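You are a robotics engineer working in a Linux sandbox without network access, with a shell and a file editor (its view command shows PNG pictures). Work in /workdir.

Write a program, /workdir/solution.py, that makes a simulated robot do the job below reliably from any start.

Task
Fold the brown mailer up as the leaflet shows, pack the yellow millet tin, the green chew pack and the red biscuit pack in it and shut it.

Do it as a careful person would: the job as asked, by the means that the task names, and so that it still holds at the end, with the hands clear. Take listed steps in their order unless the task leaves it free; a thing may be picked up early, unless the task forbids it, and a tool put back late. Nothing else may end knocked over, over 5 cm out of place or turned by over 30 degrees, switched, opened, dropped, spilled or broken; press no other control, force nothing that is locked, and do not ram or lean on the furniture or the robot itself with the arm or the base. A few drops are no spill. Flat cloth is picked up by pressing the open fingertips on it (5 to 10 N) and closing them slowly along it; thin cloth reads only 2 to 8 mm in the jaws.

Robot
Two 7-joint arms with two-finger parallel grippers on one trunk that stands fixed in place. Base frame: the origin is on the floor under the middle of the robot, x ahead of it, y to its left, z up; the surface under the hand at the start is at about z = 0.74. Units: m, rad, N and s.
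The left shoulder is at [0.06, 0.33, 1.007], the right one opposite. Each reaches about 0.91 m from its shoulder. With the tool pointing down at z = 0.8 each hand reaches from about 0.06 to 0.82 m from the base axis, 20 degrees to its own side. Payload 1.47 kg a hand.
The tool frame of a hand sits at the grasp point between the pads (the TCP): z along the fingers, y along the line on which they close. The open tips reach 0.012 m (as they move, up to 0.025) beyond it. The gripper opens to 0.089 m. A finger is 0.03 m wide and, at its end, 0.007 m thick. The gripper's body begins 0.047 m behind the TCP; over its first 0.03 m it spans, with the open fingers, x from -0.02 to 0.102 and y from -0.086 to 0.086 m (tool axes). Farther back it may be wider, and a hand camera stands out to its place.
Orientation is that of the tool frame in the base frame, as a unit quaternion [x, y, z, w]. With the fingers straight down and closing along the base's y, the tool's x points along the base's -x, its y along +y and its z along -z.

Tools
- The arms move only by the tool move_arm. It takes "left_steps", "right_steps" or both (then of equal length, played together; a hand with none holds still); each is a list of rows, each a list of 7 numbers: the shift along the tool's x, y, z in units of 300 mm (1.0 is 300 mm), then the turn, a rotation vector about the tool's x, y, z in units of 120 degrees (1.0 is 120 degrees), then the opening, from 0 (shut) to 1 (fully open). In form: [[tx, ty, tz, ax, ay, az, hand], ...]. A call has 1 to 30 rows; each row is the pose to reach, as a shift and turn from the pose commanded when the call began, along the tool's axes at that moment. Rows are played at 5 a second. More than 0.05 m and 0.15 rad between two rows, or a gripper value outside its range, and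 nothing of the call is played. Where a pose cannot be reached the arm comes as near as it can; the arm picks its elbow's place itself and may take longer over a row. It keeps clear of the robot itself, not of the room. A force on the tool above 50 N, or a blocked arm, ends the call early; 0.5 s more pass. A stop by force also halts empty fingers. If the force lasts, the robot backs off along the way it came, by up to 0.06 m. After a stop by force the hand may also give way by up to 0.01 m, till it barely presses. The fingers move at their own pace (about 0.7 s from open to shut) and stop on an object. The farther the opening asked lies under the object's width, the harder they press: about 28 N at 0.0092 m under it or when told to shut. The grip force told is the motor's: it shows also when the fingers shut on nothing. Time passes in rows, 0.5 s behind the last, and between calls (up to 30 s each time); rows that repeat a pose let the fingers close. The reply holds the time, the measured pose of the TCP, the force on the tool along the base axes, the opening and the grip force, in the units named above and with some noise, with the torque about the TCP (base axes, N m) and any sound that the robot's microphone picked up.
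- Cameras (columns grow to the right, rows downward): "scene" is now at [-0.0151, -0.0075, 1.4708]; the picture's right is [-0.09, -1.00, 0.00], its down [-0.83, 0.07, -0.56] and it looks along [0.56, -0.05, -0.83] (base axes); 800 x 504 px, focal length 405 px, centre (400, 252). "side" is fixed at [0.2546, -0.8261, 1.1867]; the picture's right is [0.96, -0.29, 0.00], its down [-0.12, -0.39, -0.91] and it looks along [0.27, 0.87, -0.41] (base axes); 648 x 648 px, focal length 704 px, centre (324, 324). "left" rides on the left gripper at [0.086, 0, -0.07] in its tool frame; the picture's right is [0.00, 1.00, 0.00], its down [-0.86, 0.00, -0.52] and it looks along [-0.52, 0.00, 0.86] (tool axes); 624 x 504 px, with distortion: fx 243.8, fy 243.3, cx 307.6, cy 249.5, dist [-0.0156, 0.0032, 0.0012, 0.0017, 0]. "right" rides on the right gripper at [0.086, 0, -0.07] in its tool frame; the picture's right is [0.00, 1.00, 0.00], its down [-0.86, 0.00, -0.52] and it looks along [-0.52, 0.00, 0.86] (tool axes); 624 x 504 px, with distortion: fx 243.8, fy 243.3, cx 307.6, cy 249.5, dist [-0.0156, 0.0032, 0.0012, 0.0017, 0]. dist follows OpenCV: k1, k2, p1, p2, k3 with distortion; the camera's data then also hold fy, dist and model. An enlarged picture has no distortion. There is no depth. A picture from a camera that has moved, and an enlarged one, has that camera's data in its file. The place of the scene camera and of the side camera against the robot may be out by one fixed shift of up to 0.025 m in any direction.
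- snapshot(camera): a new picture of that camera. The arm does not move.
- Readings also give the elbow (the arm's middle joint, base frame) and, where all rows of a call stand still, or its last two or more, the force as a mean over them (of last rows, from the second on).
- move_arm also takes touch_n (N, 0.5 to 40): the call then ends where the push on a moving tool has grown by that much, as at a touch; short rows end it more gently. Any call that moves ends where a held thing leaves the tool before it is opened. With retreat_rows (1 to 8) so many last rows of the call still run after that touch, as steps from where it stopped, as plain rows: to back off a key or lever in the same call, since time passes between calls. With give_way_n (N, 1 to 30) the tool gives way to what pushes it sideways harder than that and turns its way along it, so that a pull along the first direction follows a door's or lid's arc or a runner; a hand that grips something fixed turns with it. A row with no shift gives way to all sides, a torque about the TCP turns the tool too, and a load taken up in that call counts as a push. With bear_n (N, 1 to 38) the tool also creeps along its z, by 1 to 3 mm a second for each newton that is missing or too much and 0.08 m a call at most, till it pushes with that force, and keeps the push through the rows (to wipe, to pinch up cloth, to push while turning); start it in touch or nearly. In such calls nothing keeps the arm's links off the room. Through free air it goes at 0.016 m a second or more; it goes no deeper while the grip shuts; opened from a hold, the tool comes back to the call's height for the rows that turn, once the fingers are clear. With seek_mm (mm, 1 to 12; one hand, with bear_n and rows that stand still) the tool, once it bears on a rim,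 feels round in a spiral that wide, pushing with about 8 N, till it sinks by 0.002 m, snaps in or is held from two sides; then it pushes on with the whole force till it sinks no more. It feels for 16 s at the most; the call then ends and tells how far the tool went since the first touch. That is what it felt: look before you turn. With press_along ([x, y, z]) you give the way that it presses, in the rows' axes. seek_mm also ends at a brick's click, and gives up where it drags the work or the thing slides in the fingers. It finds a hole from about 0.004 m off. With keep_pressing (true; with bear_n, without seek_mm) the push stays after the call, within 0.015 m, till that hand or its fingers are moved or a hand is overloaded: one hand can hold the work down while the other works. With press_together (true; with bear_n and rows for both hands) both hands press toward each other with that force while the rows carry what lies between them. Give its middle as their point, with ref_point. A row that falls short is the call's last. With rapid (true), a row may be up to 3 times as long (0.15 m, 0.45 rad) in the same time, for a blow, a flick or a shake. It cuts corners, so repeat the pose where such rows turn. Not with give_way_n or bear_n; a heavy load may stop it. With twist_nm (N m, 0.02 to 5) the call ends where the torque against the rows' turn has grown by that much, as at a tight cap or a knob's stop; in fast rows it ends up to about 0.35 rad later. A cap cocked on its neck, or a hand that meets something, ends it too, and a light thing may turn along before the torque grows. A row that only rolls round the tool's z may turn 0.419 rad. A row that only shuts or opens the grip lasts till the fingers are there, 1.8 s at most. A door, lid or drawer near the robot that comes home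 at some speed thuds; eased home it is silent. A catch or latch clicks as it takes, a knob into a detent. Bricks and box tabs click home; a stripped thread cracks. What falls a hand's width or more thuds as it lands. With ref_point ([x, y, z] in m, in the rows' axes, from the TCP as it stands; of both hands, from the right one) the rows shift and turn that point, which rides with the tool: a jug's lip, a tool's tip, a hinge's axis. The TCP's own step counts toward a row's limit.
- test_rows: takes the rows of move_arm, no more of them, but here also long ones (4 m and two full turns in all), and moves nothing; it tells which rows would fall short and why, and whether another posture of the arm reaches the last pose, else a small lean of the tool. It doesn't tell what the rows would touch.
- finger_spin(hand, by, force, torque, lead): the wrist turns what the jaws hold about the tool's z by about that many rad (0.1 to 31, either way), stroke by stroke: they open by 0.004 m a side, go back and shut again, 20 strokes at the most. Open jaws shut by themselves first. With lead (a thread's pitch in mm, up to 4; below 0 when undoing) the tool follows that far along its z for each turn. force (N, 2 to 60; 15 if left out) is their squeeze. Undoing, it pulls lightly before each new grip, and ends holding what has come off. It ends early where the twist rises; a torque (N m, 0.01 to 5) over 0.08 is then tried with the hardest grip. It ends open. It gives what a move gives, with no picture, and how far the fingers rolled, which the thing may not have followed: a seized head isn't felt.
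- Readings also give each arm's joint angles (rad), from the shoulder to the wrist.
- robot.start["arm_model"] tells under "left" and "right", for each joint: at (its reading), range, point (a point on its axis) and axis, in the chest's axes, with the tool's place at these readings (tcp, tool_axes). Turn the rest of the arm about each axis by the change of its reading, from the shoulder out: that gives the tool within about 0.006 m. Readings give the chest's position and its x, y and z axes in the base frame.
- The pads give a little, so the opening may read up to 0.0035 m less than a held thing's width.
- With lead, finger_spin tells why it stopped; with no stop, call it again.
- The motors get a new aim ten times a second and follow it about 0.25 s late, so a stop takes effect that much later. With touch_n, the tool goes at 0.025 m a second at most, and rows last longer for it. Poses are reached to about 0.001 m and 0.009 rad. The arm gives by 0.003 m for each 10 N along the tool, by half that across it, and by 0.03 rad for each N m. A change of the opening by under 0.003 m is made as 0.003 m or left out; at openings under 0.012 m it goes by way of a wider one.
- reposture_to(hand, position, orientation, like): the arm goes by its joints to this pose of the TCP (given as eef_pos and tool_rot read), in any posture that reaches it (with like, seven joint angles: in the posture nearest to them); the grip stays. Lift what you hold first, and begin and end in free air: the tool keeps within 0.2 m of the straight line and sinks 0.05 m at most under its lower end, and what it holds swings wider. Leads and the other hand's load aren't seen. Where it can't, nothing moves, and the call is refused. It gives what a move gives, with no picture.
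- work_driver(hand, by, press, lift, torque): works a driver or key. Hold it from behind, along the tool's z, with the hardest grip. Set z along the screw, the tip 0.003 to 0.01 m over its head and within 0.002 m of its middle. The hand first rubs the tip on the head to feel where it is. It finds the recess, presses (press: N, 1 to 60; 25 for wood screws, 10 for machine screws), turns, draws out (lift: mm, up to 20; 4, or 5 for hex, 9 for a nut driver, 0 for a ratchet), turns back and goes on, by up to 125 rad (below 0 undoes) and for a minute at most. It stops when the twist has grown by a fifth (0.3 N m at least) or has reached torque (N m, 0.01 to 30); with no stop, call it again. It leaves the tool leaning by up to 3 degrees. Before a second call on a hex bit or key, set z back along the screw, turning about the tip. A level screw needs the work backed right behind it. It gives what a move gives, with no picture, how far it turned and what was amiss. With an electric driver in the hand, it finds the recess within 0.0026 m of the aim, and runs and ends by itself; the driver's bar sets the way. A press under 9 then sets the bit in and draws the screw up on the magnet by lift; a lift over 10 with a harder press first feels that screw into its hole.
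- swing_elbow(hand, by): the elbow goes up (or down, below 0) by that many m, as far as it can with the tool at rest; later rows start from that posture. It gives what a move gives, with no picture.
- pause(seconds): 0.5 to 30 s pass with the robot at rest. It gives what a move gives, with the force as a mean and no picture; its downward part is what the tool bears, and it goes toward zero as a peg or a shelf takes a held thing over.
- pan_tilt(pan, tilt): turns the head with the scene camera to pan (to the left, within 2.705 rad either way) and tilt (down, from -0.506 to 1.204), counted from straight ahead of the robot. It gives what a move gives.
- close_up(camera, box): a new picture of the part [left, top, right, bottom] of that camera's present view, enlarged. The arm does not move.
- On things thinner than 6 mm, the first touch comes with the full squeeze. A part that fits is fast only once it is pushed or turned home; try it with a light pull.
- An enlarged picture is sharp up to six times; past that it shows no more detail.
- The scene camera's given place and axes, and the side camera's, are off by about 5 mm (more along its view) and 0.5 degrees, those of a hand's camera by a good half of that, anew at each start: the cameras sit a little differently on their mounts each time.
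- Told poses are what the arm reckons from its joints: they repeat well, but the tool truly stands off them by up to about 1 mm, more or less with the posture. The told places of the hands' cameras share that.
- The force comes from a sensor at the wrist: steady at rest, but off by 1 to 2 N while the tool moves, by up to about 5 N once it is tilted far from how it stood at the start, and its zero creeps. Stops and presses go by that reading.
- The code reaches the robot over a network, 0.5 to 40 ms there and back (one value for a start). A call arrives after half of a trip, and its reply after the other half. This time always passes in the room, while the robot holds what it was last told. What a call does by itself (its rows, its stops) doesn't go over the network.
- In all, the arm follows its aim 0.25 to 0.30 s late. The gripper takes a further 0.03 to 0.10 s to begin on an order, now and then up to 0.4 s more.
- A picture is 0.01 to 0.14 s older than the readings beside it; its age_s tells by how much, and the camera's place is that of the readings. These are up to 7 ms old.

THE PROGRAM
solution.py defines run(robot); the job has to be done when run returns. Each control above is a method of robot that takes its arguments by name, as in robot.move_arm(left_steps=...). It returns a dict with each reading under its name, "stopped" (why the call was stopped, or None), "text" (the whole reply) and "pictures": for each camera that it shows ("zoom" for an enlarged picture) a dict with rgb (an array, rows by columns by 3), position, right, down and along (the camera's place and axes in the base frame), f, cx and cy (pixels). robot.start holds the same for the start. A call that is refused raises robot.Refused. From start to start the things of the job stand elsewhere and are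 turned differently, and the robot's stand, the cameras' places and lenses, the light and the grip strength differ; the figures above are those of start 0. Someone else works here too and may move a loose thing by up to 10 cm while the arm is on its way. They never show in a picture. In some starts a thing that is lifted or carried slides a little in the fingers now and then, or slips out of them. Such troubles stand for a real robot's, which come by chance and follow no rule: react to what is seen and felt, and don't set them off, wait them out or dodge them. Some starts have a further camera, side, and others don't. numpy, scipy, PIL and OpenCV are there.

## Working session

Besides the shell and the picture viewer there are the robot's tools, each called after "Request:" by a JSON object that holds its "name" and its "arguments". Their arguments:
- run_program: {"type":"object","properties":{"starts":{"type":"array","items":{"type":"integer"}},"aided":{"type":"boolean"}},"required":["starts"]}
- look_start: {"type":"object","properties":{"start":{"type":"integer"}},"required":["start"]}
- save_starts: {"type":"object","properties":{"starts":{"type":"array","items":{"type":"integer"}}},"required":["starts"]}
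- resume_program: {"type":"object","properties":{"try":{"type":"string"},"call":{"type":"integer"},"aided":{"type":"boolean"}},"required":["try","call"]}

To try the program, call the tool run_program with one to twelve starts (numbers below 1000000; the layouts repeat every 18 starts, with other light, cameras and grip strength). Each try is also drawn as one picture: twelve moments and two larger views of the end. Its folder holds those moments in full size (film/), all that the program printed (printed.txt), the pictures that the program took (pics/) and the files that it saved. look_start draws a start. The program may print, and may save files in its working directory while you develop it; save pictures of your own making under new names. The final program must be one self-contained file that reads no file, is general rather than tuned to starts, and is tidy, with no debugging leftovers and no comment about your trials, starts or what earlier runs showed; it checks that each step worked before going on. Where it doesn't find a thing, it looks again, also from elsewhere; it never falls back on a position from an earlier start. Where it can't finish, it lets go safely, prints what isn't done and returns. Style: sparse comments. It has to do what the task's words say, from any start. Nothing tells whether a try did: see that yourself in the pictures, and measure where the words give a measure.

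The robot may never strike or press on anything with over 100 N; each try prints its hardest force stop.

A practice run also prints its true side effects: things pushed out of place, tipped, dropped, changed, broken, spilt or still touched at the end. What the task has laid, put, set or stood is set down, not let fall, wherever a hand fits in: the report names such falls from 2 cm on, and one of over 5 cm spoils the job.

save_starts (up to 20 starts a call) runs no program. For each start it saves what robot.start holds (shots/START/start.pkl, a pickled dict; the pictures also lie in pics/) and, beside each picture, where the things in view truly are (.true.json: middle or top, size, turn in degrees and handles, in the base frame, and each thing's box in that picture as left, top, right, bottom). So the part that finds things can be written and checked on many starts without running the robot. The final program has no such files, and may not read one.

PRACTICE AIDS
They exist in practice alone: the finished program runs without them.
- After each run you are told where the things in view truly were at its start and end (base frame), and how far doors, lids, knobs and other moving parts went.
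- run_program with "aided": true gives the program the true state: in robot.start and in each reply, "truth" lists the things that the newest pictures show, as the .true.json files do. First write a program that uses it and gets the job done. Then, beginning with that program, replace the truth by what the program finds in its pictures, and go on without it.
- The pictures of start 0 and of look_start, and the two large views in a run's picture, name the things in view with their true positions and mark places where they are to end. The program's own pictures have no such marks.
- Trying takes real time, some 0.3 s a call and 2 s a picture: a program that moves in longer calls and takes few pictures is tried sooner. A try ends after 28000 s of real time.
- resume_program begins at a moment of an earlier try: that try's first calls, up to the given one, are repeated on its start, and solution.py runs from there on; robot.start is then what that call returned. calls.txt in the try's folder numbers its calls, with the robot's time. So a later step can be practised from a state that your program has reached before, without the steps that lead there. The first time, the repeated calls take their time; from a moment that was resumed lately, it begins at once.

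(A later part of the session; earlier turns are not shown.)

```bash
cd /workdir; cat src/40_view* src/45_sight*
```

```text
class View:
    """One picture and its camera. `mend` is the turn and shift that correct the camera's given place."""

    def __init__(self, picture, mend=(np.eye(3), 0.0)):
        self.rgb, self.f, self.centre = picture["rgb"], picture["f"], vec(picture["cx"], picture["cy"]) - 0.5
        if "dist" in picture:
            lens, plain = ([[self.f, 0, self.centre[0]], [0, fy, self.centre[1]], [0, 0, 1]] for fy in (picture["fy"], self.f))
            self.rgb = cv2.undistort(self.rgb, vec(*lens), vec(*picture["dist"]), None, vec(*plain))
        self.place = mend[0] @ (1000.0 * vec(*picture["position"])) + mend[1]
        self.axes = np.array([picture[k] for k in ("right", "down", "along")]) @ mend[0].T
        self.hidden = np.zeros(self.rgb.shape[:2], np.uint8)
        self.tint = self.card = self.slope = None

    def depth(self, points):
        return (points - self.place) @ self.axes[2]

    def project(self, points):
        v = (points - self.place) @ self.axes.T
        return self.centre + self.f * v[..., :2] / np.maximum(v[..., 2:], 1.0)

    def ground(self, pixels=None, height=0.0):
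        """Where the rays of these pixels, or of all, meet a level plane over the table."""
        if pixels is None:
            pixels = np.stack(np.indices(self.hidden.shape)[::-1], -1)
        rays = (pixels - self.centre) / self.f @ self.axes[:2] + self.axes[2]
        return self.place + rays * (TABLE + height - self.place[2]) / np.minimum(rays[..., 2:], -1e-3)

    def sample(self, image, points, border=cv2.BORDER_CONSTANT):
        u, v = np.moveaxis(self.project(points).astype(np.float32), -1, 0)
        return cv2.remap(image, u, v, cv2.INTER_LINEAR, borderMode=border)

    def patch(self, image, xs, ys):
        """An image of this view laid out on a grid on the table."""
        x, y = np.meshgrid(xs, ys, indexing="ij")
        return self.sample(image, np.dstack([x, y, np.full(x.shape, TABLE)]))

    def hide(self, balls):
        for *centre, radius in balls:
            if self.depth(centre) > radius:
                spot = np.clip(self.project(centre), -9000, 9000).astype(int).tolist()
                cv2.circle(self.hidden, spot, int(self.f * radius / self.depth(centre)), 1, -1)

    def table_edge(self):
        """The near edge of the table, where the picture steps up in blue."""
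        xs = np.arange(180.0, 480.0)
        blue = self.patch(self.rgb[..., 2].astype(np.float32), xs, np.arange(-450, 450, 4))
        return xs[5 + np.median(blue[4:] - blue[:-4], axis=1).argmax()]

    def sort_pixels(self, edge):
        """Set `tint`, the log colour against the grey of the table; `card`, which is 1 for card, -1 for
        none and 0 for unknown; and `slope`, the gradient of the brightness within the card."""
        log = np.log(cv2.GaussianBlur(self.rgb.astype(np.float32), (0, 0), 1.0) + 4.0)
        x, y, _ = np.moveaxis(self.ground(), -1, 0)
        light, warmth = log.mean(2), log[..., 0] - log[..., 2]
        known = (self.hidden == 0) & (x > edge) & (abs(y) < 520)
        table = known & (x < edge + 450) & (light > np.percentile(light, 30))
        if table.sum() < 2000:
            raise Failed("the table is not in view")
        table &= abs(warmth - np.percentile(warmth[table], 20)) < 0.1
        self.tint = log - np.median(log[table], axis=0)
        brown = np.clip((cv2.dilate(self.tint[..., 0] - self.tint[..., 2], np.ones((3, 3))) - 0.33) / 0.2, -1, 1)
        self.card = brown * (known & (self.tint.mean(2) > -1.9))
        within = cv2.erode((known & (self.card >= 0)).astype(np.uint8), np.ones((9, 9)))
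        self.slope = np.dstack(np.gradient(light)[::-1]) * within[..., None]

    def footprint(self, good, edge, base=0.0):
        """The outline of one of the goods that stands at this height, or None if it is not seen."""
        red, green, blue = np.moveaxis(self.tint, -1, 0)
        mask = (good.colour(red - green, green - blue) & (self.tint.max(2) > -2.0)).astype(np.uint8)
        mask = cv2.morphologyEx(mask, cv2.MORPH_OPEN, np.ones((3, 3)))
        blobs = []
        for contour in cv2.findContours(mask, cv2.RETR_EXTERNAL, cv2.CHAIN_APPROX_SIMPLE)[0]:
            points = self.ground(contour[:, 0], base + good.painted[1])[:, :2]
            area, middle = cv2.contourArea(points.astype(np.float32)), points.mean(0)
            if area > 60 and edge - 10 < middle[0] < edge + 620 and abs(middle[1]) < 640:
                blobs.append((area, middle, contour[:, 0]))
        for _, middle, _ in sorted(blobs, key=lambda blob: -blob[0])[:3]:
            pixels = np.vstack([p for _, m, p in blobs if np.linalg.norm(m - middle) < 0.7 * good.size[0]])
            low, high = (cv2.convexHull(self.ground(pixels, base + h)[:, :2].astype(np.float32)) for h in good.painted)
            area, outline = cv2.intersectConvexConvex(low, high)
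            if 0.25 < area / np.prod(good.size) < 1.7:
                return outline[:, 0]
        return None

    def disc(self, radius, edge, height):
        """The outline of a plain grey disc, which is all that shows of a tin lying upside down."""
        grid = np.dstack(np.meshgrid(np.arange(edge + 20, edge + 450, 3.0), np.arange(-560.0, 560.0, 3.0), [TABLE + height]))
        tint = np.where(self.hidden[..., None], np.nan, self.tint)
        tint[[0, -1]] = tint[:, [0, -1]] = np.nan
        sample = partial(self.sample, tint, border=cv2.BORDER_REPLICATE)
        middle, ring = sample(grid), [rz(a)[0] for a in range(0, 360, 15)]
        inner, outer = (np.array([np.abs(sample(grid + r * u) - middle).max(2) for u in ring]) for r in (radius - 6, radius + 2))
        grey = (np.ptp(middle, axis=2) < 0.35) & (middle.mean(2) > -1.6)
        share = grey * ((inner < 0.13) & (outer > inner + 0.12)).mean(0)
        best = grid.reshape(-1, 3)[share.argmax()]
        self.share = share.max(), best  # dev
        if share.max() < 0.68:
            return None
        best = grid[(share > share.max() - 0.1) & (np.linalg.norm(grid - best, axis=2) < 10)].mean(0)
        return np.float32([(best + radius * u)[:2] for u in ring])

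    def spot(self, good, edge, base=0.0, fallen=False):
        """The middle of one of the goods and the direction of its long side."""
        outline = self.footprint(good, edge, base)
        if outline is None and fallen and good.round:
            outline = self.disc(good.size[0] / 2, edge, base + THICK)
        if outline is None:
            return None
        (x, y), (a, b), yaw = cv2.minAreaRect(outline)
        return x, y, 0.0 if good.round else yaw + 90.0 * (b > a)


class Match:
    """How well the mailer in some state fits a view. A state has x, y, yaw, the fold angles and `near`,
    by which the camera is nearer than given."""

    PLACE = ("x", "y", "yaw")
    STEP = {"yaw": 0.4, "near": 3.0}
    SLABS = {name: np.array([(x, y, z) for z in (0, 2 * HALF) for x, y in p[3]]) for name, p in PANELS.items()}

    def __init__(self, view, before):
        self.view, self.before = view, before
        self.ray = self.frame(before).world(MIDDLE) - view.place
        self.pixel = np.linalg.norm(self.ray) / view.f
        self.ray /= np.linalg.norm(self.ray)

    @staticmethod
    def frame(state):
        return Frame(state["x"], state["y"], state["yaw"])

    def outlines(self, state):
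        frame, nearer = self.frame(state), state.get("near", 0.0) * self.ray
        return {name: self.view.project(frame.world(self.SLABS[name] @ rot.T + shift) - nearer)
                for name, (rot, shift) in placements(state).items()}

    def shape(self, outlines):
        mask = np.zeros_like(self.view.hidden)
        for outline in outlines.values():
            cv2.fillConvexPoly(mask, cv2.convexHull(np.clip(16 * outline, -2e5, 2e5).astype(np.int32)), 1, shift=4)
        return mask

    def rim(self, outline):
        """The length of a panel's outline, less its hinge, along which the picture has an edge."""
        corner = (outline[:len(outline) // 2] + outline[len(outline) // 2:]) / 2
        side = np.diff(corner, axis=0)
        u, v = (corner[:-1] + np.linspace(0.03, 0.97, 24)[:, None, None] * side).astype(np.float32).T
        slope = cv2.remap(self.view.slope, u, v, cv2.INTER_LINEAR)
        across = np.abs(slope[..., 0] * side[:, 1:] - slope[..., 1] * side[:, :1])
        return np.minimum(10.0 * across, self.pixel * np.linalg.norm(side, axis=1)[:, None]).mean(1).sum()

    def score(self, state, hinges=()):
        """Card covered less table covered, in square mm. Edges of these panels add to it and changes cost a little."""
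        outlines = self.outlines(state)
        mask = self.shape(outlines)
        total = cv2.mean(self.view.card, mask)[0] * cv2.countNonZero(mask) * self.pixel ** 2
        return total + sum(4.0 * self.rim(outlines[h]) - 1.5 * abs(state[h] - self.before[h]) for h in hinges)

    def best(self, states, hinges=()):
        return max(states, key=lambda s: self.score(s, hinges))

    def climb(self, state, keys, strides):
        hinges = [k for k in keys if k in PANELS]
        top = self.score(state, hinges)
        for stride in strides:
            better = True
            while better:
                better = False
                for key, sign in product(keys, (1, -1)):
                    trial = {**state, key: state.get(key, 0.0) + sign * stride * self.STEP.get(key, 1.0)}
                    score = self.score(trial, hinges)
                    if score > top + 1:
                        state, top, better = trial, score, True
        return state

    def refine(self, state, hinges):
        for strides in ((16, 8, 4), (4, 2, 1), (1, 0.5, 0.25)):
            for hinge in hinges:
                state = self.best([state] + [{**state, hinge: a} for a in range(0, 99, 3)], [hinge])
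            state = self.climb(state, self.PLACE, strides)
        return state

    def guesses(self, edge):
        """Rough places of the mailer, for when it is not where it was."""
        points = self.view.ground(np.argwhere(self.view.card > 0)[:, ::-1], 10)
        points = points[points[:, 0] < edge + 520]
        if len(points) < 200:
            return []
        middle = np.average(points, 0, self.view.depth(points) ** 3)
        reach = 180 if self.before["back"] < 20 else 50
        states = [{**self.before, "yaw": yaw, **dict(zip("xy", middle - rz(yaw) @ MIDDLE))}
                  for yaw in self.before["yaw"] + np.arange(-reach, reach, 10)]
        return [self.climb(state, self.PLACE, (32, 16, 8)) for state in sorted(states, key=self.score)[-4:]]

    def agreement(self, state):
        """The lesser of the share of card under the shape and the share of table round it."""
        mask = self.shape(self.outlines(state))
        size = int(30 / self.pixel)
        inside, ring = self.view.card[mask > 0], self.view.card[cv2.dilate(mask, np.ones((size, size))) > mask]
        if (inside > 0).sum() * self.pixel ** 2 < 9000:
            return 0.0
        return min((inside > 0).sum() / (inside != 0).sum(), (ring < 0).sum() / max((ring != 0).sum(), 1))

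    def fit(self, hinges, edge):
        state = self.refine(self.before, hinges)
        if self.agreement(state) < 0.88:
            starts = [self.climb(self.before, self.PLACE, (16, 8)), *self.guesses(edge)]
            state = self.best([state] + [self.refine(start, hinges) for start in starts], hinges)
        return state


class Moves:
    """Ways through the free air. All are planned for the right hand and mirrored for the left."""

    PARK = (250, 0, 230)
    CLEAR = (430, -110, 290)

    def __init__(self, rig):
        self.rig = rig
        self.state = {**dict.fromkeys(PANELS, 0.0), "x": 500.0, "y": 0.0, "yaw": -90.0}

    @property
    def frame(self):
        return Match.frame(self.state)

    @frame.setter
    def frame(self, frame):
        self.state.update(x=frame.origin[0], y=frame.origin[1], yaw=frame.yaw)

    def end(self, side):
        return self.rig.hands[side], self.frame.of(side)

    def home(self, side):
        return self.rig.hands[side], Frame(450, 0, side=side)

    def park(self, side, cam=None):
        hand, home = self.home(side)
        p = hand.at(home)
        aside = pose(self.PARK, np.clip(p[3], -360, -120 if np.hypot(*p[4:6]) > 5 else -90), opening=p[6])
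        goal = pose(self.PARK, aside[3] if cam is None else cam, opening=p[6])
        if np.abs(p - goal).max() > 2:
            hand.go(home, moved(p, dz=max(0, 170 - p[2])), aside, step=45)
            hand.unwind(home, goal)

    def stand_clear(self):
        """Draw both hands out of the scene camera's view of the table."""
        for side in NAME:
            hand, home = self.home(side)
            if np.abs(hand.at(home)[:3] - self.CLEAR).max() > 2:
                self.park(side, -200)
                hand.go(home, pose(self.CLEAR, -200, opening=hand.aim[6]), step=45)

    def reach(self, side, goal, height=170.0, frame=None):
        """Come to a pose from above, having turned the wrist well off to the hand's own side."""
        hand, f = self.rig.hands[side], frame or self.frame.of(side)
        if abs(goal[3] - hand.at(f)[3]) > 45:
            self.park(side, goal[3])
        p = hand.at(f)
        hand.go(f, moved(p, dz=max(0, height - p[2])), moved(goal, dz=max(0, height - goal[2])), goal, settle=2)
        hand.tare()


class Sight(Moves):
    """Finds the mailer and the goods. The scene camera is corrected by a hand camera and by the grips."""

    def __init__(self, rig):
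        super().__init__(rig)
        self.mend = np.eye(3), np.zeros(3)
        self.edge = self.backdrop = self.clutter = None
        self.fixed, self.goods, self.packing, self.fallen = {}, {}, {}, set()

    def snapshot(self, camera):
        return self.rig.robot.snapshot(camera=camera)["pictures"][camera]

    def scene(self, at):
        """The scene camera's view, enlarged round a place."""
        middle, half = self.backdrop.project(at), vec(324, 270) * self.backdrop.f / self.backdrop.depth(at)
        size = self.backdrop.hidden.shape[::-1]
        middle = np.clip(middle, 0, size)
        box = np.clip([middle - half, middle + half], 0, size).astype(int).ravel().tolist()
        view = View(self.rig.robot.close_up(camera="scene", box=box)["pictures"]["zoom"], self.mend)
        for hand in self.rig.hands.values():
            view.hide(hand.balls())
        if self.clutter is not None:
            view.hidden |= self.backdrop.sample(self.clutter, view.ground()) > 0.5
        view.sort_pixels(self.edge)
        return view

    def hand_view(self, hand):
        view = View(self.snapshot(hand.name))
        view.sort_pixels(self.edge + 20)
        return view

    def from_above(self, x, y, headings):
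        side = RIGHT if y < 0 else LEFT
        hand, f = self.rig.hands[side], Frame(min(x, 580), y, side=side)
        self.park(side, headings[0])
        views = []
        for cam in headings:
            hand.go(f, pose(rz(cam) @ vec(30, 0, 260), cam, opening=SPAN), step=45, settle=3)
            views.append(self.hand_view(hand))
        self.stand_clear()
        return views

    def views(self, at):
        """A place, and then the whole table from ever more sides."""
        yield self.scene(at)
        self.stand_clear()
        places = [vec(self.edge + 240, y, TABLE) for y in (-330, 330, 0)]
        for place in places:
            yield self.scene(place)
        for place in places:
            yield from self.from_above(*place[:2], (-90, -210))

    def correct(self, seen, true, nearer=0.0):
        spin = rz(true.yaw - seen.yaw)
        self.mend = spin @ self.mend[0], spin @ (self.mend[1] + nearer - seen.origin) + true.origin
        self.frame = true

    def set_backdrop(self, picture):
        self.backdrop = View(picture, self.mend)
        self.edge = self.backdrop.table_edge()
        self.backdrop.sort_pixels(self.edge)

    def survey(self):
        """Find the flat blank. Two views of it by a hand camera, half a turn apart so that their errors
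        cancel, tell how far off the scene camera is."""
        def sharp(view):
            match = Match(view, self.state)
            state = match.climb(match.fit((), self.edge), (*Match.PLACE, "near"), (4, 2, 1, 0.5, 0.25))
            return {**state, "near": 0.0}, state.get("near", 0.0) * match.ray, match.agreement(state)

        self.stand_clear()
        for pan in (0.0, 0.0, 0.3, -0.3, 0.0):
            self.rig.robot.pan_tilt(pan=pan, tilt=0.95)
            self.set_backdrop(self.snapshot("scene"))
            self.state = Match(self.backdrop, self.state).fit((), self.edge)
            middle = self.frame.world(MIDDLE)
            self.state, nearer, fit = sharp(self.scene(middle))
            if fit < 0.85:
                continue
            close = [sharp(view) for view in self.from_above(*middle[:2], (-150, -330))]
            picture = self.snapshot("scene")
            after = sharp(self.scene(middle))[0]
            self.note(f"survey {fit:.2f} {[round(c[2], 2) for c in close]} {nearer} {[c[1] for c in close]}")  # dev
            if min(c[2] for c in close) > 0.8 and max(abs(after[k] - self.state[k]) for k in Match.PLACE) < 2:
                self.correct(self.frame, Frame(*(np.mean([c[0][k] for c in close]) for k in Match.PLACE)), nearer)
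                self.set_backdrop(picture)
                match = Match(self.backdrop, self.state)
                blank = cv2.dilate(match.shape(match.outlines(self.state)), np.ones((9, 9)))
                self.clutter = cv2.dilate(np.float32(self.backdrop.card > blank), np.ones((5, 5)))
                return
        raise Failed("the flat mailer is not to be seen")

    def look(self, *hinges, still=False):
        """Find the mailer anew, and the angles of these hinges. With `still` the hands stay where they are."""
        self.state.update(self.fixed)
        hinges = [hinge for hinge in hinges if hinge not in self.fixed]
        at = self.frame.world((0, 50, 50))
        for view in [self.scene(at)] if still else self.views(at):
            match = Match(view, self.state)
            state = match.fit(hinges, self.edge)
            self.saw(match, state, hinges)  # dev
            if match.agreement(state) > 0.75:
                self.state = state
                return
        raise Failed("the mailer is not to be seen")

    def confirm(self, *hinges, pinned=None, within=14):
        """Look again once a hand holds the mailer. A grip sets its turn, and its place along the pinned
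        axis, more truly than the camera can tell."""
        planned = self.frame
        self.look(*hinges, still=True)
        off = planned.local(self.frame.origin)
        if np.abs(off).max() > within or abs(wrap(self.frame.yaw - planned.yaw)) > 6:
            raise Failed("the mailer has moved")
        if pinned is not None and abs(off[pinned]) < 6:
            off[pinned] = 0.0
            self.correct(self.frame, Frame(*planned.world(off)[:2], planned.yaw))

    def find(self, name, hand=None):
        at = vec(*self.goods.get(name, (self.edge + 240, 0))[:2], TABLE)
        for view in chain([self.hand_view(hand)] if hand else [], self.views(at)):
            found = view.spot(GOODS[name], self.edge, 0.0, name in self.fallen)
            self.found(name, found, view)  # dev
            if found:
                self.goods[name] = found
                return found
        raise Failed(f"the {name} is not to be seen")

    def held_off(self, hand, f):
        """How far along y the thing in an upright hand sits from the middle of the fingers, told by its near end."""
        tip, good = hand.felt(f), GOODS[hand.load]
        outline = self.hand_view(hand).footprint(good, self.edge, tip[2] - 5)
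        if outline is None:
            return 0.0
        off = f.local(np.pad(outline, ((0, 0), (0, 1))))[:, 1].min() + good.size[0] / 2 - tip[1]
        self.held(hand, f, off)  # dev
        return off if 6 < abs(off) < 45 else 0.0

    def contents(self, hand):
        """The goods that a hand sees in the box, with their places in the mailer's frame."""
        view = self.hand_view(hand)
        box = Match.frame(Match(view, self.state).climb(self.state, Match.PLACE, (4, 2, 1, 0.5)))
        self.note(f"box off {self.frame.local(box.origin)} {box.yaw - self.frame.yaw:.1f}")  # dev
        spots = {name: view.spot(good, self.edge, 2 * HALF, name in self.fallen) for name, good in GOODS.items()}
        spots = {name: (*box.local(vec(*s[:2], 0))[:2], s[2] - box.yaw) for name, s in spots.items() if s}
        self.inside(spots, view)  # dev
        return {name: s for name, s in spots.items() if abs(s[0]) < 90 and abs(s[1]) < 55}

    def bare(self, x, y):
        around = np.arange(-55, 56, 5)
        warmth = self.backdrop.tint[..., 0] - self.backdrop.tint[..., 2]
        return np.abs(self.backdrop.patch(warmth, x + around, y + around)).max() < 0.3
```

```bash
cd /workdir; cat src/50_grips* src/60_fold* src/70_lid*
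```

```text
class Grips(Sight):
    """Ways to hold the mailer."""

    DRAG_SPOTS = [((135, 0), (-135, 0)), ((0, -92), (0, 262)), ((0, -92), (0, 190)),
                  ((120, -87), (-113, 182)), ((-120, -87), (113, 182))]

    def hold(self, side, x, y, force=18.0, lean=(25, 0), cam=-360, opening=0.0, z=2 * HALF, height=170.0):
        hand, f = self.end(side)
        spot = against((x, y, z), UP, cam, lean, opening)
        self.reach(side, moved(spot, dz=12), height)
        hand.go(f, moved(spot, dz=-0.3 * force), step=5, settle=1)
        hand.bear(f, force * UP)

    def let_go(self, side):
        hand, f = self.end(side)
        hand.go(f, moved(hand.felt(f), dz=1, opening=hand.aim[6]), moved(hand.felt(f), dz=15, opening=hand.aim[6]), step=6)

    @staticmethod
    def on_front(angle, cam):
        return pose(Crease((42, -56.3, HALF), (0, -1, 0)).at(angle, 34), cam, ((angle - 90) / 3, angle - 90))

    def pinch(self, side, above, astride, closed):
        """Come down over a wall and shut the fingers on it."""
        hand, f = self.end(side)
        self.reach(side, above)
        if not hand.go(f, astride, step=5, touch_n=6):
            raise Failed("a finger came down on the card")
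        hand.go(f, moved(closed, opening=12), closed, step=4, settle=3)
        self.note(f"pinch w={hand.width():.1f}")  # dev
        if not 1.5 < hand.width() < 12:
            raise Failed("the fingers missed the wall")

    def grip_front(self, side, cam):
        """Take the front wall between the fingers, which stands it upright."""
        out = 33 * cos(np.clip(self.state["front"], 45, 90))
        above = pose((42, -56.3 - out, 80), cam, opening=40 + out)
        self.pinch(side, above, moved(above, dz=-44), self.on_front(90, cam))
        self.state["front"] = 90.0

    def pinch_end(self, side):
        """Take both ears at one end, or the finished side wall, between the fingers."""
        above = pose((96, 0, 80), -90, opening=44)
        self.pinch(side, above, moved(above, dz=-50), pose((95, 0, 30), -90))
        self.state.update({("front ear", side): 90.0, ("back ear", side): 90.0})

    def release(self, side, opening=30.0):
        hand, f = self.end(side)
        p = hand.felt(f)
        hand.go(f, moved(p, opening=hand.aim[6]), moved(p, opening=opening), settle=2)
        hand.go(f, moved(p, *-60 * attitude(*p[3:6])[:, 2], opening=opening), step=15)

    def drag(self, shift, spin):
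        """Slide and turn the flat blank under one finger of each hand, on two panels far apart."""
        before = self.frame

        def blank(t):
            yaw = before.yaw + t * spin
            return Frame(*((before.world(MIDDLE) - rz(yaw) @ MIDDLE)[:2] + t * shift), yaw)

        def stage(t, pair, side=RIGHT):
            right, left = blank(t).world([(*p, 0) for p in pair])[:, :2]
            return Frame(*(right + left) / 2, np.degrees(np.arctan2(*(right - left)[::-1])), side)

        def awkward(pair):
            x, y, _ = np.array([blank(t).world([(*p, 0) for p in pair]) for t in (0, 1)]).T
            beyond = max(0, self.edge + 25 - x.min(), np.hypot(x - 60, y + [[330], [-330]]).max() - 690)
            return abs(stage(0.5, pair).yaw + 90) + 3 * beyond

        pair = min((pair[::order] for pair in self.DRAG_SPOTS for order in (1, -1)), key=awkward)
        spot = against((np.hypot(*np.subtract(*pair)) / 2, 0, 2 * HALF), UP, -270, (15, 0))
        frames = {hand: stage(0, pair, side) for side, hand in self.rig.hands.items()}
        for hand in frames:
            if hand.aim[2] > TABLE + 60:
                self.park(hand.side, -270)
        self.rig.move({h: [f.to_base(moved(spot, dz=dz)) for dz in (40, 12)] for h, f in frames.items()}, settle=2)
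        for hand in frames:
            hand.tare()
        self.rig.move({h: [f.to_base(moved(spot, dz=-2.5))] for h, f in frames.items()}, step=5, settle=1)
        for hand, f in frames.items():
            hand.bear(f, 5.5 * UP, 3)
        way = {h: [stage(t, pair, h.side).to_base(h.at(f)) for t in np.linspace(0, 1, 7)] for h, f in frames.items()}
        self.rig.move(way, step=12, settle=1, touch_n=35)
        self.frame = blank(0.8)
        self.note(f"dragged {pair} {stage(0.5, pair).yaw + 90:.0f} by {shift} {spin:.0f}")  # dev
        self.rig.move({h: [moved(h.aim, dz=6), moved(h.aim, dz=40)] for h in frames}, step=15)


class Folds(Grips):
    def engage(self, hand, f, out, preload, on_table):
        """Creep against a cut edge until it pushes back, with the tip kept on the table if it stands there."""
        for _ in range(14):
            force = hand.force(f)
            lack = preload + 0.8 * on_table - force @ out
            if abs(lack) < 0.8:
                return
            sink = np.clip(0.4 * (force[2] - 2.5), -1.5, 1.0) - 0.2 * lack / preload if on_table else 0.0
            stride = 3.5 if lack > preload - 0.5 else 2.0
            hand.go(f, moved(hand.at(f), *(sink * UP - np.clip(0.6 * lack, -2, stride) * out)), step=2, settle=1)
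        if hand.force(f) @ out < preload / 2:
            raise Failed("found no edge to lift")

    def carry(self, hand, f, crease, radius, angles, preload, lean=0.0):
        """Lead the engaged edge round its crease. False if it slipped off the finger."""
        for a0, a1 in zip(angles, angles[1:]):
            start = moved(hand.at(f), *-crease.at(a0, radius))
            way = [moved(start, *crease.at(a, radius - 0.3)) for a in np.linspace(a0, a1, 5)[1:]]
            for p, a in zip(way, np.linspace(a0, a1, 5)[1:]):
                p[4] += np.interp(a, (50, 90), (0, lean)) - np.interp(a0, (50, 90), (0, lean))
            hand.go(f, *way, step=10, settle=1)
            force = hand.force(f)
            self.note(f"carry {a1} rad={force @ crease.along(a1):.1f} tan={force @ crease.outward(a1):.1f}")  # dev
            if a1 < 70 and np.linalg.norm(force) < 0.7:
                hand.go(f, moved(hand.at(f), *(25 * crease.away + 5 * UP)), step=8)
                return False
            lack = preload * np.interp(a1, (30, 60), (1.0, 0.4)) - force @ crease.along(a1)
            if a1 < 60 and abs(lack) > 0.8:
                hand.go(f, moved(hand.at(f), *-np.clip(0.4 * lack, -2, 1.5) * crease.along(a1)))
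        return True

    def ease_off(self, hand, f, crease, radius, a0, a1):
        start = moved(hand.at(f), *-crease.at(a0, radius))
        way = [moved(start, *crease.at(a, radius)) for a in np.linspace(a0, a1, 6)[1:]]
        hand.go(f, *way, moved(way[-1], *25 * crease.along(min(a1, 30))), step=12)

    def lift_front(self, side):
        """Hook up the front wall where it overhangs the table."""
        hand, f = self.end(side)
        crease = Crease((50, -56.3, HALF), (0, -1, 0))
        self.reach(side, pose((50, -148, 15), -270, (0, -12)))
        hand.go(f, pose((50, -146, -8), -270, (0, -12)), pose((50, -139, -8), -270, (0, -12)), step=6, settle=2)
        self.engage(hand, f, crease.away, 5.5, False)
        if not self.carry(hand, f, crease, 66, (0, 8, 16, 26, 38, 55, 92), 5.5):
            raise Failed("the front wall slipped off the finger")
        self.ease_off(hand, f, crease, 66, 92, 40)

    def lift_back(self, side):
        """Raise the lid and back wall by the edge of a wing. Friction on the cut edge lifts them just far
        enough to stay off the table; then the finger takes them from lower down."""
        hand, f = self.end(side)
        crease, radius, out = Crease((110, 56.3, HALF), (0, 1, 0)), 161.9, rz(-19) @ vec(0, 1, 0)

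        def beside(gap, z):
            return pose(crease.at(0, radius + gap) + FINGER * out + (z - HALF) * UP, -379)

        self.reach(side, beside(12, 14))
        for preload in (6, 7, 8, 8, 9):
            hand.go(f, beside(6.5, 10), beside(6.5, -1), step=4, settle=2)
            self.engage(hand, f, out, preload, True)
            lifted = self.carry(hand, f, crease, radius, (0, 1, 2.5, 6, 14, 25, 38), preload)
            if lifted:
                self.ease_off(hand, f, crease, radius, 38, 10)
            hand.go(f, beside(20, 14), beside(18, 3.5), step=8, settle=2)
            hand.tare()
            self.note("rest")  # dev
            if lifted:
                break
        hand.go(f, beside(8, 3.5), step=4, settle=1)
        self.engage(hand, f, out, 3.0, False)
        if not self.carry(hand, f, crease, radius, (9, 17, 27, 38, 50, 65, 85, 105), 4.0, 12.0):
            raise Failed("the lid slipped off the finger")
        self.ease_off(hand, f, crease, radius, 105, 45)

    def overfold(self, side, sense):
        """Push the front (sense -1) or back wall far past upright, so that it springs back to nearly upright."""
        hand, f = self.end(side)
        away = vec(0, sense, 0)

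        def finger(a, x=55.0, r=56.0):
            lean = np.interp(a, (110, 122, 147), (0, 15, 5)) if sense > 0 else 0
            return pose(Crease((x, sense * 56.3, HALF), away).at(a, r, HALF) + FINGER * away, -360, (12, lean))

        far = (112, 148) if sense > 0 else (-35, 56)
        first = self.state["back" if sense > 0 else "front"] - (8 if sense > 0 else 18)
        self.reach(side, finger(first, far[0], far[1] + 35), 260 if sense > 0 else 170)
        hand.go(f, *(finger(a, *far) for a in np.linspace(first, 122, 18)), step=14)
        self.note("122")  # dev
        inward = [finger(124, 55, far[1] - 3), finger(126)] if sense > 0 else []
        x = 55 if sense > 0 else far[0]
        hand.go(f, *inward, finger(135, x), step=12, settle=1)
        for a in (142, 148, 153, 157)[:4 if sense > 0 else 3]:
            hand.go(f, finger(a, x), step=4, settle=1)
            self.note(f"over {a}")  # dev
            if np.linalg.norm(hand.force(f)) > 11:
                break
        outward = [finger(120, 55, far[1] - 3)] if sense > 0 else []
        hand.go(f, finger(135, x), finger(122, x), *outward, *(finger(a, *far) for a in np.linspace(118, 66, 8)),
                finger(66, far[0], far[1] + 35), step=14)
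        self.note("free")  # dev

    def sweep(self, side, finger, behind, top):
        """Fold a small panel inward with the side of a finger, the hand lying out to the side."""
        hand, f = self.end(side)
        start = moved(finger(0), dy=behind)
        self.reach(side, moved(start, 60, 0, 15))
        hand.go(f, start, step=15)
        self.note("at")  # dev
        hand.go(f, *(finger(a) for a in np.linspace(0, 90, 10)), step=10)
        self.note("90")  # dev
        hand.go(f, *(finger(a) for a in np.linspace(90, top, 10)), step=8, settle=1)
        self.note("top")  # dev
        hand.go(f, *(finger(a) for a in np.linspace(top, 72, 8)), moved(finger(72), 50, 0, 25), step=12)
        self.note("free")  # dev

    def fold_ear(self, side, sense):
        """An ear is first pushed low down and far out, since else its wall gives way in its stead."""
        def finger(a):
            wall = np.interp(a, (0, 40, 90, 168), (78, 86, 86, 70)) if sense > 0 else 90
            hinge = (95, sense * (56.3 + 31 * cos(wall)), HALF + 31 * sin(wall))
            crease = Crease(hinge, (1, 0, 0), (0, -sense * sin(wall), cos(wall)))
            return crease.push(a, 47, -270, (np.interp(a, (40, 90), (55, 60)), 0))

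        self.sweep(side, finger, 25 * sense, 168)

    def erect(self, side):
        """Press on the top edges of both ears and close the fingers, which draws both long walls upright."""
        hand, f = self.end(side)
        self.reach(side, pose((98, 0, 84), -360, (0, -2), 84))
        for y, z, opening in ((0, 62, 84), (-1, 57, 76), (-2, 53, 68), (-3, 49, 62)):
            hand.go(f, pose((98, y, z), -360, (0, -2), opening), step=3, settle=1)
            self.note(f"erect {opening} z={hand.felt(f)[2]:.1f}")  # dev

    def roll(self, side):
        """Stand the outer wall up and turn the inner wall over it with one finger while the other backs it."""
        hand, f = self.end(side)
        holder, g = self.end(-side)
        outer = Crease((98.3, 6, HALF), (1, 0, 0))
        top, inner = Crease((98.3, 6, 67.55), UP, (-1, 0, 0)), Crease((91.7, 6, 67.55), UP, (-1, 0, 0))

        def finger(crease, a, r, out, opening):
            return against(crease.at(a, r, HALF), crease.outward(a), -270, (out, -35), opening, -1)

        def backed(a):
            out, opening = np.interp(a, (90, 150), (20, 0)), 50.0
            for _ in range(4):
                p = finger(inner, a, np.interp(a, (90, 150), (46, 44)), out, opening)
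                opening += 100.2 - (p[:3] + attitude(*p[3:6]) @ vec(0, opening / 2, 0))[0]
            return moved(p, dy=np.interp(a, (90, 150), (0, 14)))

        wide = backed(90)[6]

        def over(a):
            return finger(top, a, 52.6, 20, wide) if a < 90 else backed(a)

        def under(a):
            lean = np.interp(a, (30, 90), (40, 20)), np.interp(a, (15, 70), (0, -35))
            opening = np.interp(a, (35, 80), (0, wide))
            return pose(outer.at(a, 119, HALF), -270, lean, opening, (0, -opening / 2 - FINGER, 0))

        self.reach(side, moved(under(5), 45, 0, 5))
        held = holder.at(g)
        holder.go(g, moved(held, dz=10) + vec(0, 0, 0, 0, 4.5, 0, 0), step=4, settle=1)
        hand.go(f, under(5), step=10)
        holder.go(g, moved(held, dz=-2), step=4, settle=1)
        self.note("under")  # dev
        self.confirm(("outer", side), within=7)
        self.frame = f
        hand.go(f, *(under(a) for a in np.linspace(5, 90, 18)), step=12, settle=1)
        self.note("outer")  # dev
        hand.go(f, *(over(a) for a in np.linspace(0, 90, 11)), step=8, settle=1)
        self.note("top")  # dev
        hand.go(f, *(over(a) for a in np.linspace(90, 150, 12)), step=6)
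        self.note(f"150 w={hand.width():.1f}")  # dev

    def seat(self, side):
        """Pinch the rolled wall low down and press on it with the palm until its tabs click. The slots take
        them only within a millimetre, so the fingers work the inner wall to and fro under a light push."""
        hand, f = self.end(side)
        heard = self.rig.clicks

        def astride(opening, z=29.0):
            return pose((100.2 - max(opening, 9.8) / 2, 20, z), -270, (0, -35), opening)

        for _ in range(4):
            way = np.linspace(hand.width() + 2, 12, 6)
            hand.go(f, *(astride(o, z) for o, z in zip(way, np.linspace(26, 29, 6))), astride(0), step=3, settle=3)
            self.note(f"pinch w={hand.width():.1f}")  # dev
            if hand.width() < 11:
                break
        else:
            raise Failed("the inner wall does not go down")
        hand.go(f, moved(astride(0), opening=14), settle=3)
        hand.tare()
        hand.go(f, moved(hand.at(f), dz=-9), step=4, settle=1)
        for force in (8, 8, 16, 5, 12, 36):
            hand.bear(f, force * UP, 4)
            self.note(f"pressed z={hand.felt(f)[2]:.1f}")  # dev
            if self.rig.clicks > heard:
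                break
            for opening in (0, 14):
                hand.go(f, moved(hand.at(f), opening=opening), settle=3)
        hand.bear(f, 24 * UP, 3)
        if self.rig.clicks > heard:
            self.fixed.update({(part, side): 90.0 for part in ("outer", "top", "inner", "front ear", "back ear")})
        self.release(side)
        self.note("released")  # dev

    def tamp(self, side):
        """The wall that was rolled first can go fully home only once the long walls are upright."""
        self.hold(side, 94.5, -8, 25, (0, 0), -90, z=69, height=0)
        self.note("tamped")  # dev
        self.let_go(side)


class Lid(Folds):
    def fold_wing(self, side):
        crease = Crease((87.4, 58.5, 124), (1, 0, 0), (0, -1, 0))
        self.sweep(side, lambda a: crease.push(a, 45, -270, (75, -a / 25)), 32, 182)

    def fold_flap(self, side):
        """Pinch the tuck flap and turn it about its crease; a mere push would fold the lid instead."""
        hand, f = self.end(side)
        crease = Crease((48, 59, 177.1), UP, (0, -1, 0))

        def pinch(a, opening=0.0):
            return vec(*crease.at(a, 32), *bearing(turn((1, 0, 0), a) @ attitude(-360, 42), -360), opening)

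        self.reach(side, moved(pinch(0, 50), 45, 0, 50))
        hand.go(f, pinch(0, 50), step=15)
        hand.go(f, pinch(0, 12), pinch(0), settle=3)
        self.note(f"flap w={hand.width():.1f}")  # dev
        hand.go(f, *(pinch(a) for a in np.linspace(0, 104, 14)), settle=1)
        self.note("104")  # dev
        hand.go(f, *(pinch(a) for a in np.linspace(104, 55, 7)))
        self.release(side)
        self.note("free")  # dev

    def tuck(self, side):
        """Straddle lid and flap, squeeze the flap in until it clears the front wall, and bring the lid down."""
        lid = Crease((10, 57.5, 67.95), UP, (0, -1, 0))

        def straddle(a, flap, r, lean, gap=0.0):
            ridge = lid.at(a, 109.2)
            front = ridge + r * lid.along(a + flap) + HALF * lid.outward(a + flap)
            across = vec(0, cos(lean), -sin(lean))
            opening = (HALF + gap - (front - ridge) @ lid.outward(a)) / (across @ lid.outward(a))
            return pose(front + across * opening / 2, -360, (0, lean), opening)

        def run(*keys):
            way = [np.linspace(a, b, 7)[1:] for a, b in zip(keys, keys[1:])]
            hand.go(f, *(straddle(*k) for k in np.vstack(way)), step=8, settle=1)
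            self.note(f"tuck {keys[-1][:2]} w={hand.width():.1f}")  # dev

        keys = [(0, 35, 44, 0, 12), (0, 80, 44, 0, 6), (2, 105, 42, 0, 0), (12, 114, 42, 0, 0), (34, 114, 40, 0, 0),
                (57, 114, 40, -23, 0), (67, 110, 38, -23, 0)]
        self.reach(side, moved(straddle(*keys[0]), dz=20), 260)
        self.confirm()
        hand, f = self.end(side)
        for pair in zip(keys, keys[1:]):
            run(*pair)
        last = straddle(*keys[-1])
        back = last[:3] + attitude(*last[3:6]) @ vec(0, -last[6] / 2, 0)
        r = (back - lid.point) @ lid.along(67)
        for a in (69, 78, 86, 92):
            hand.go(f, pose(lid.at(a, r, HALF), -360, opening=58, point=(0, -29, 0)), step=5, settle=1)
            self.note(f"down {a}")  # dev
        self.let_go(side)
        self.note("free")  # dev

    def press_lid(self, side):
        hand, f = self.end(side)
        self.reach(side, pose((0, -38, 105), -360), 0)
        hand.go(f, pose((0, -38, 68), -360), step=5, settle=2)
        self.note(f"press z={hand.felt(f)[2]:.1f}")  # dev
        self.let_go(side)
```

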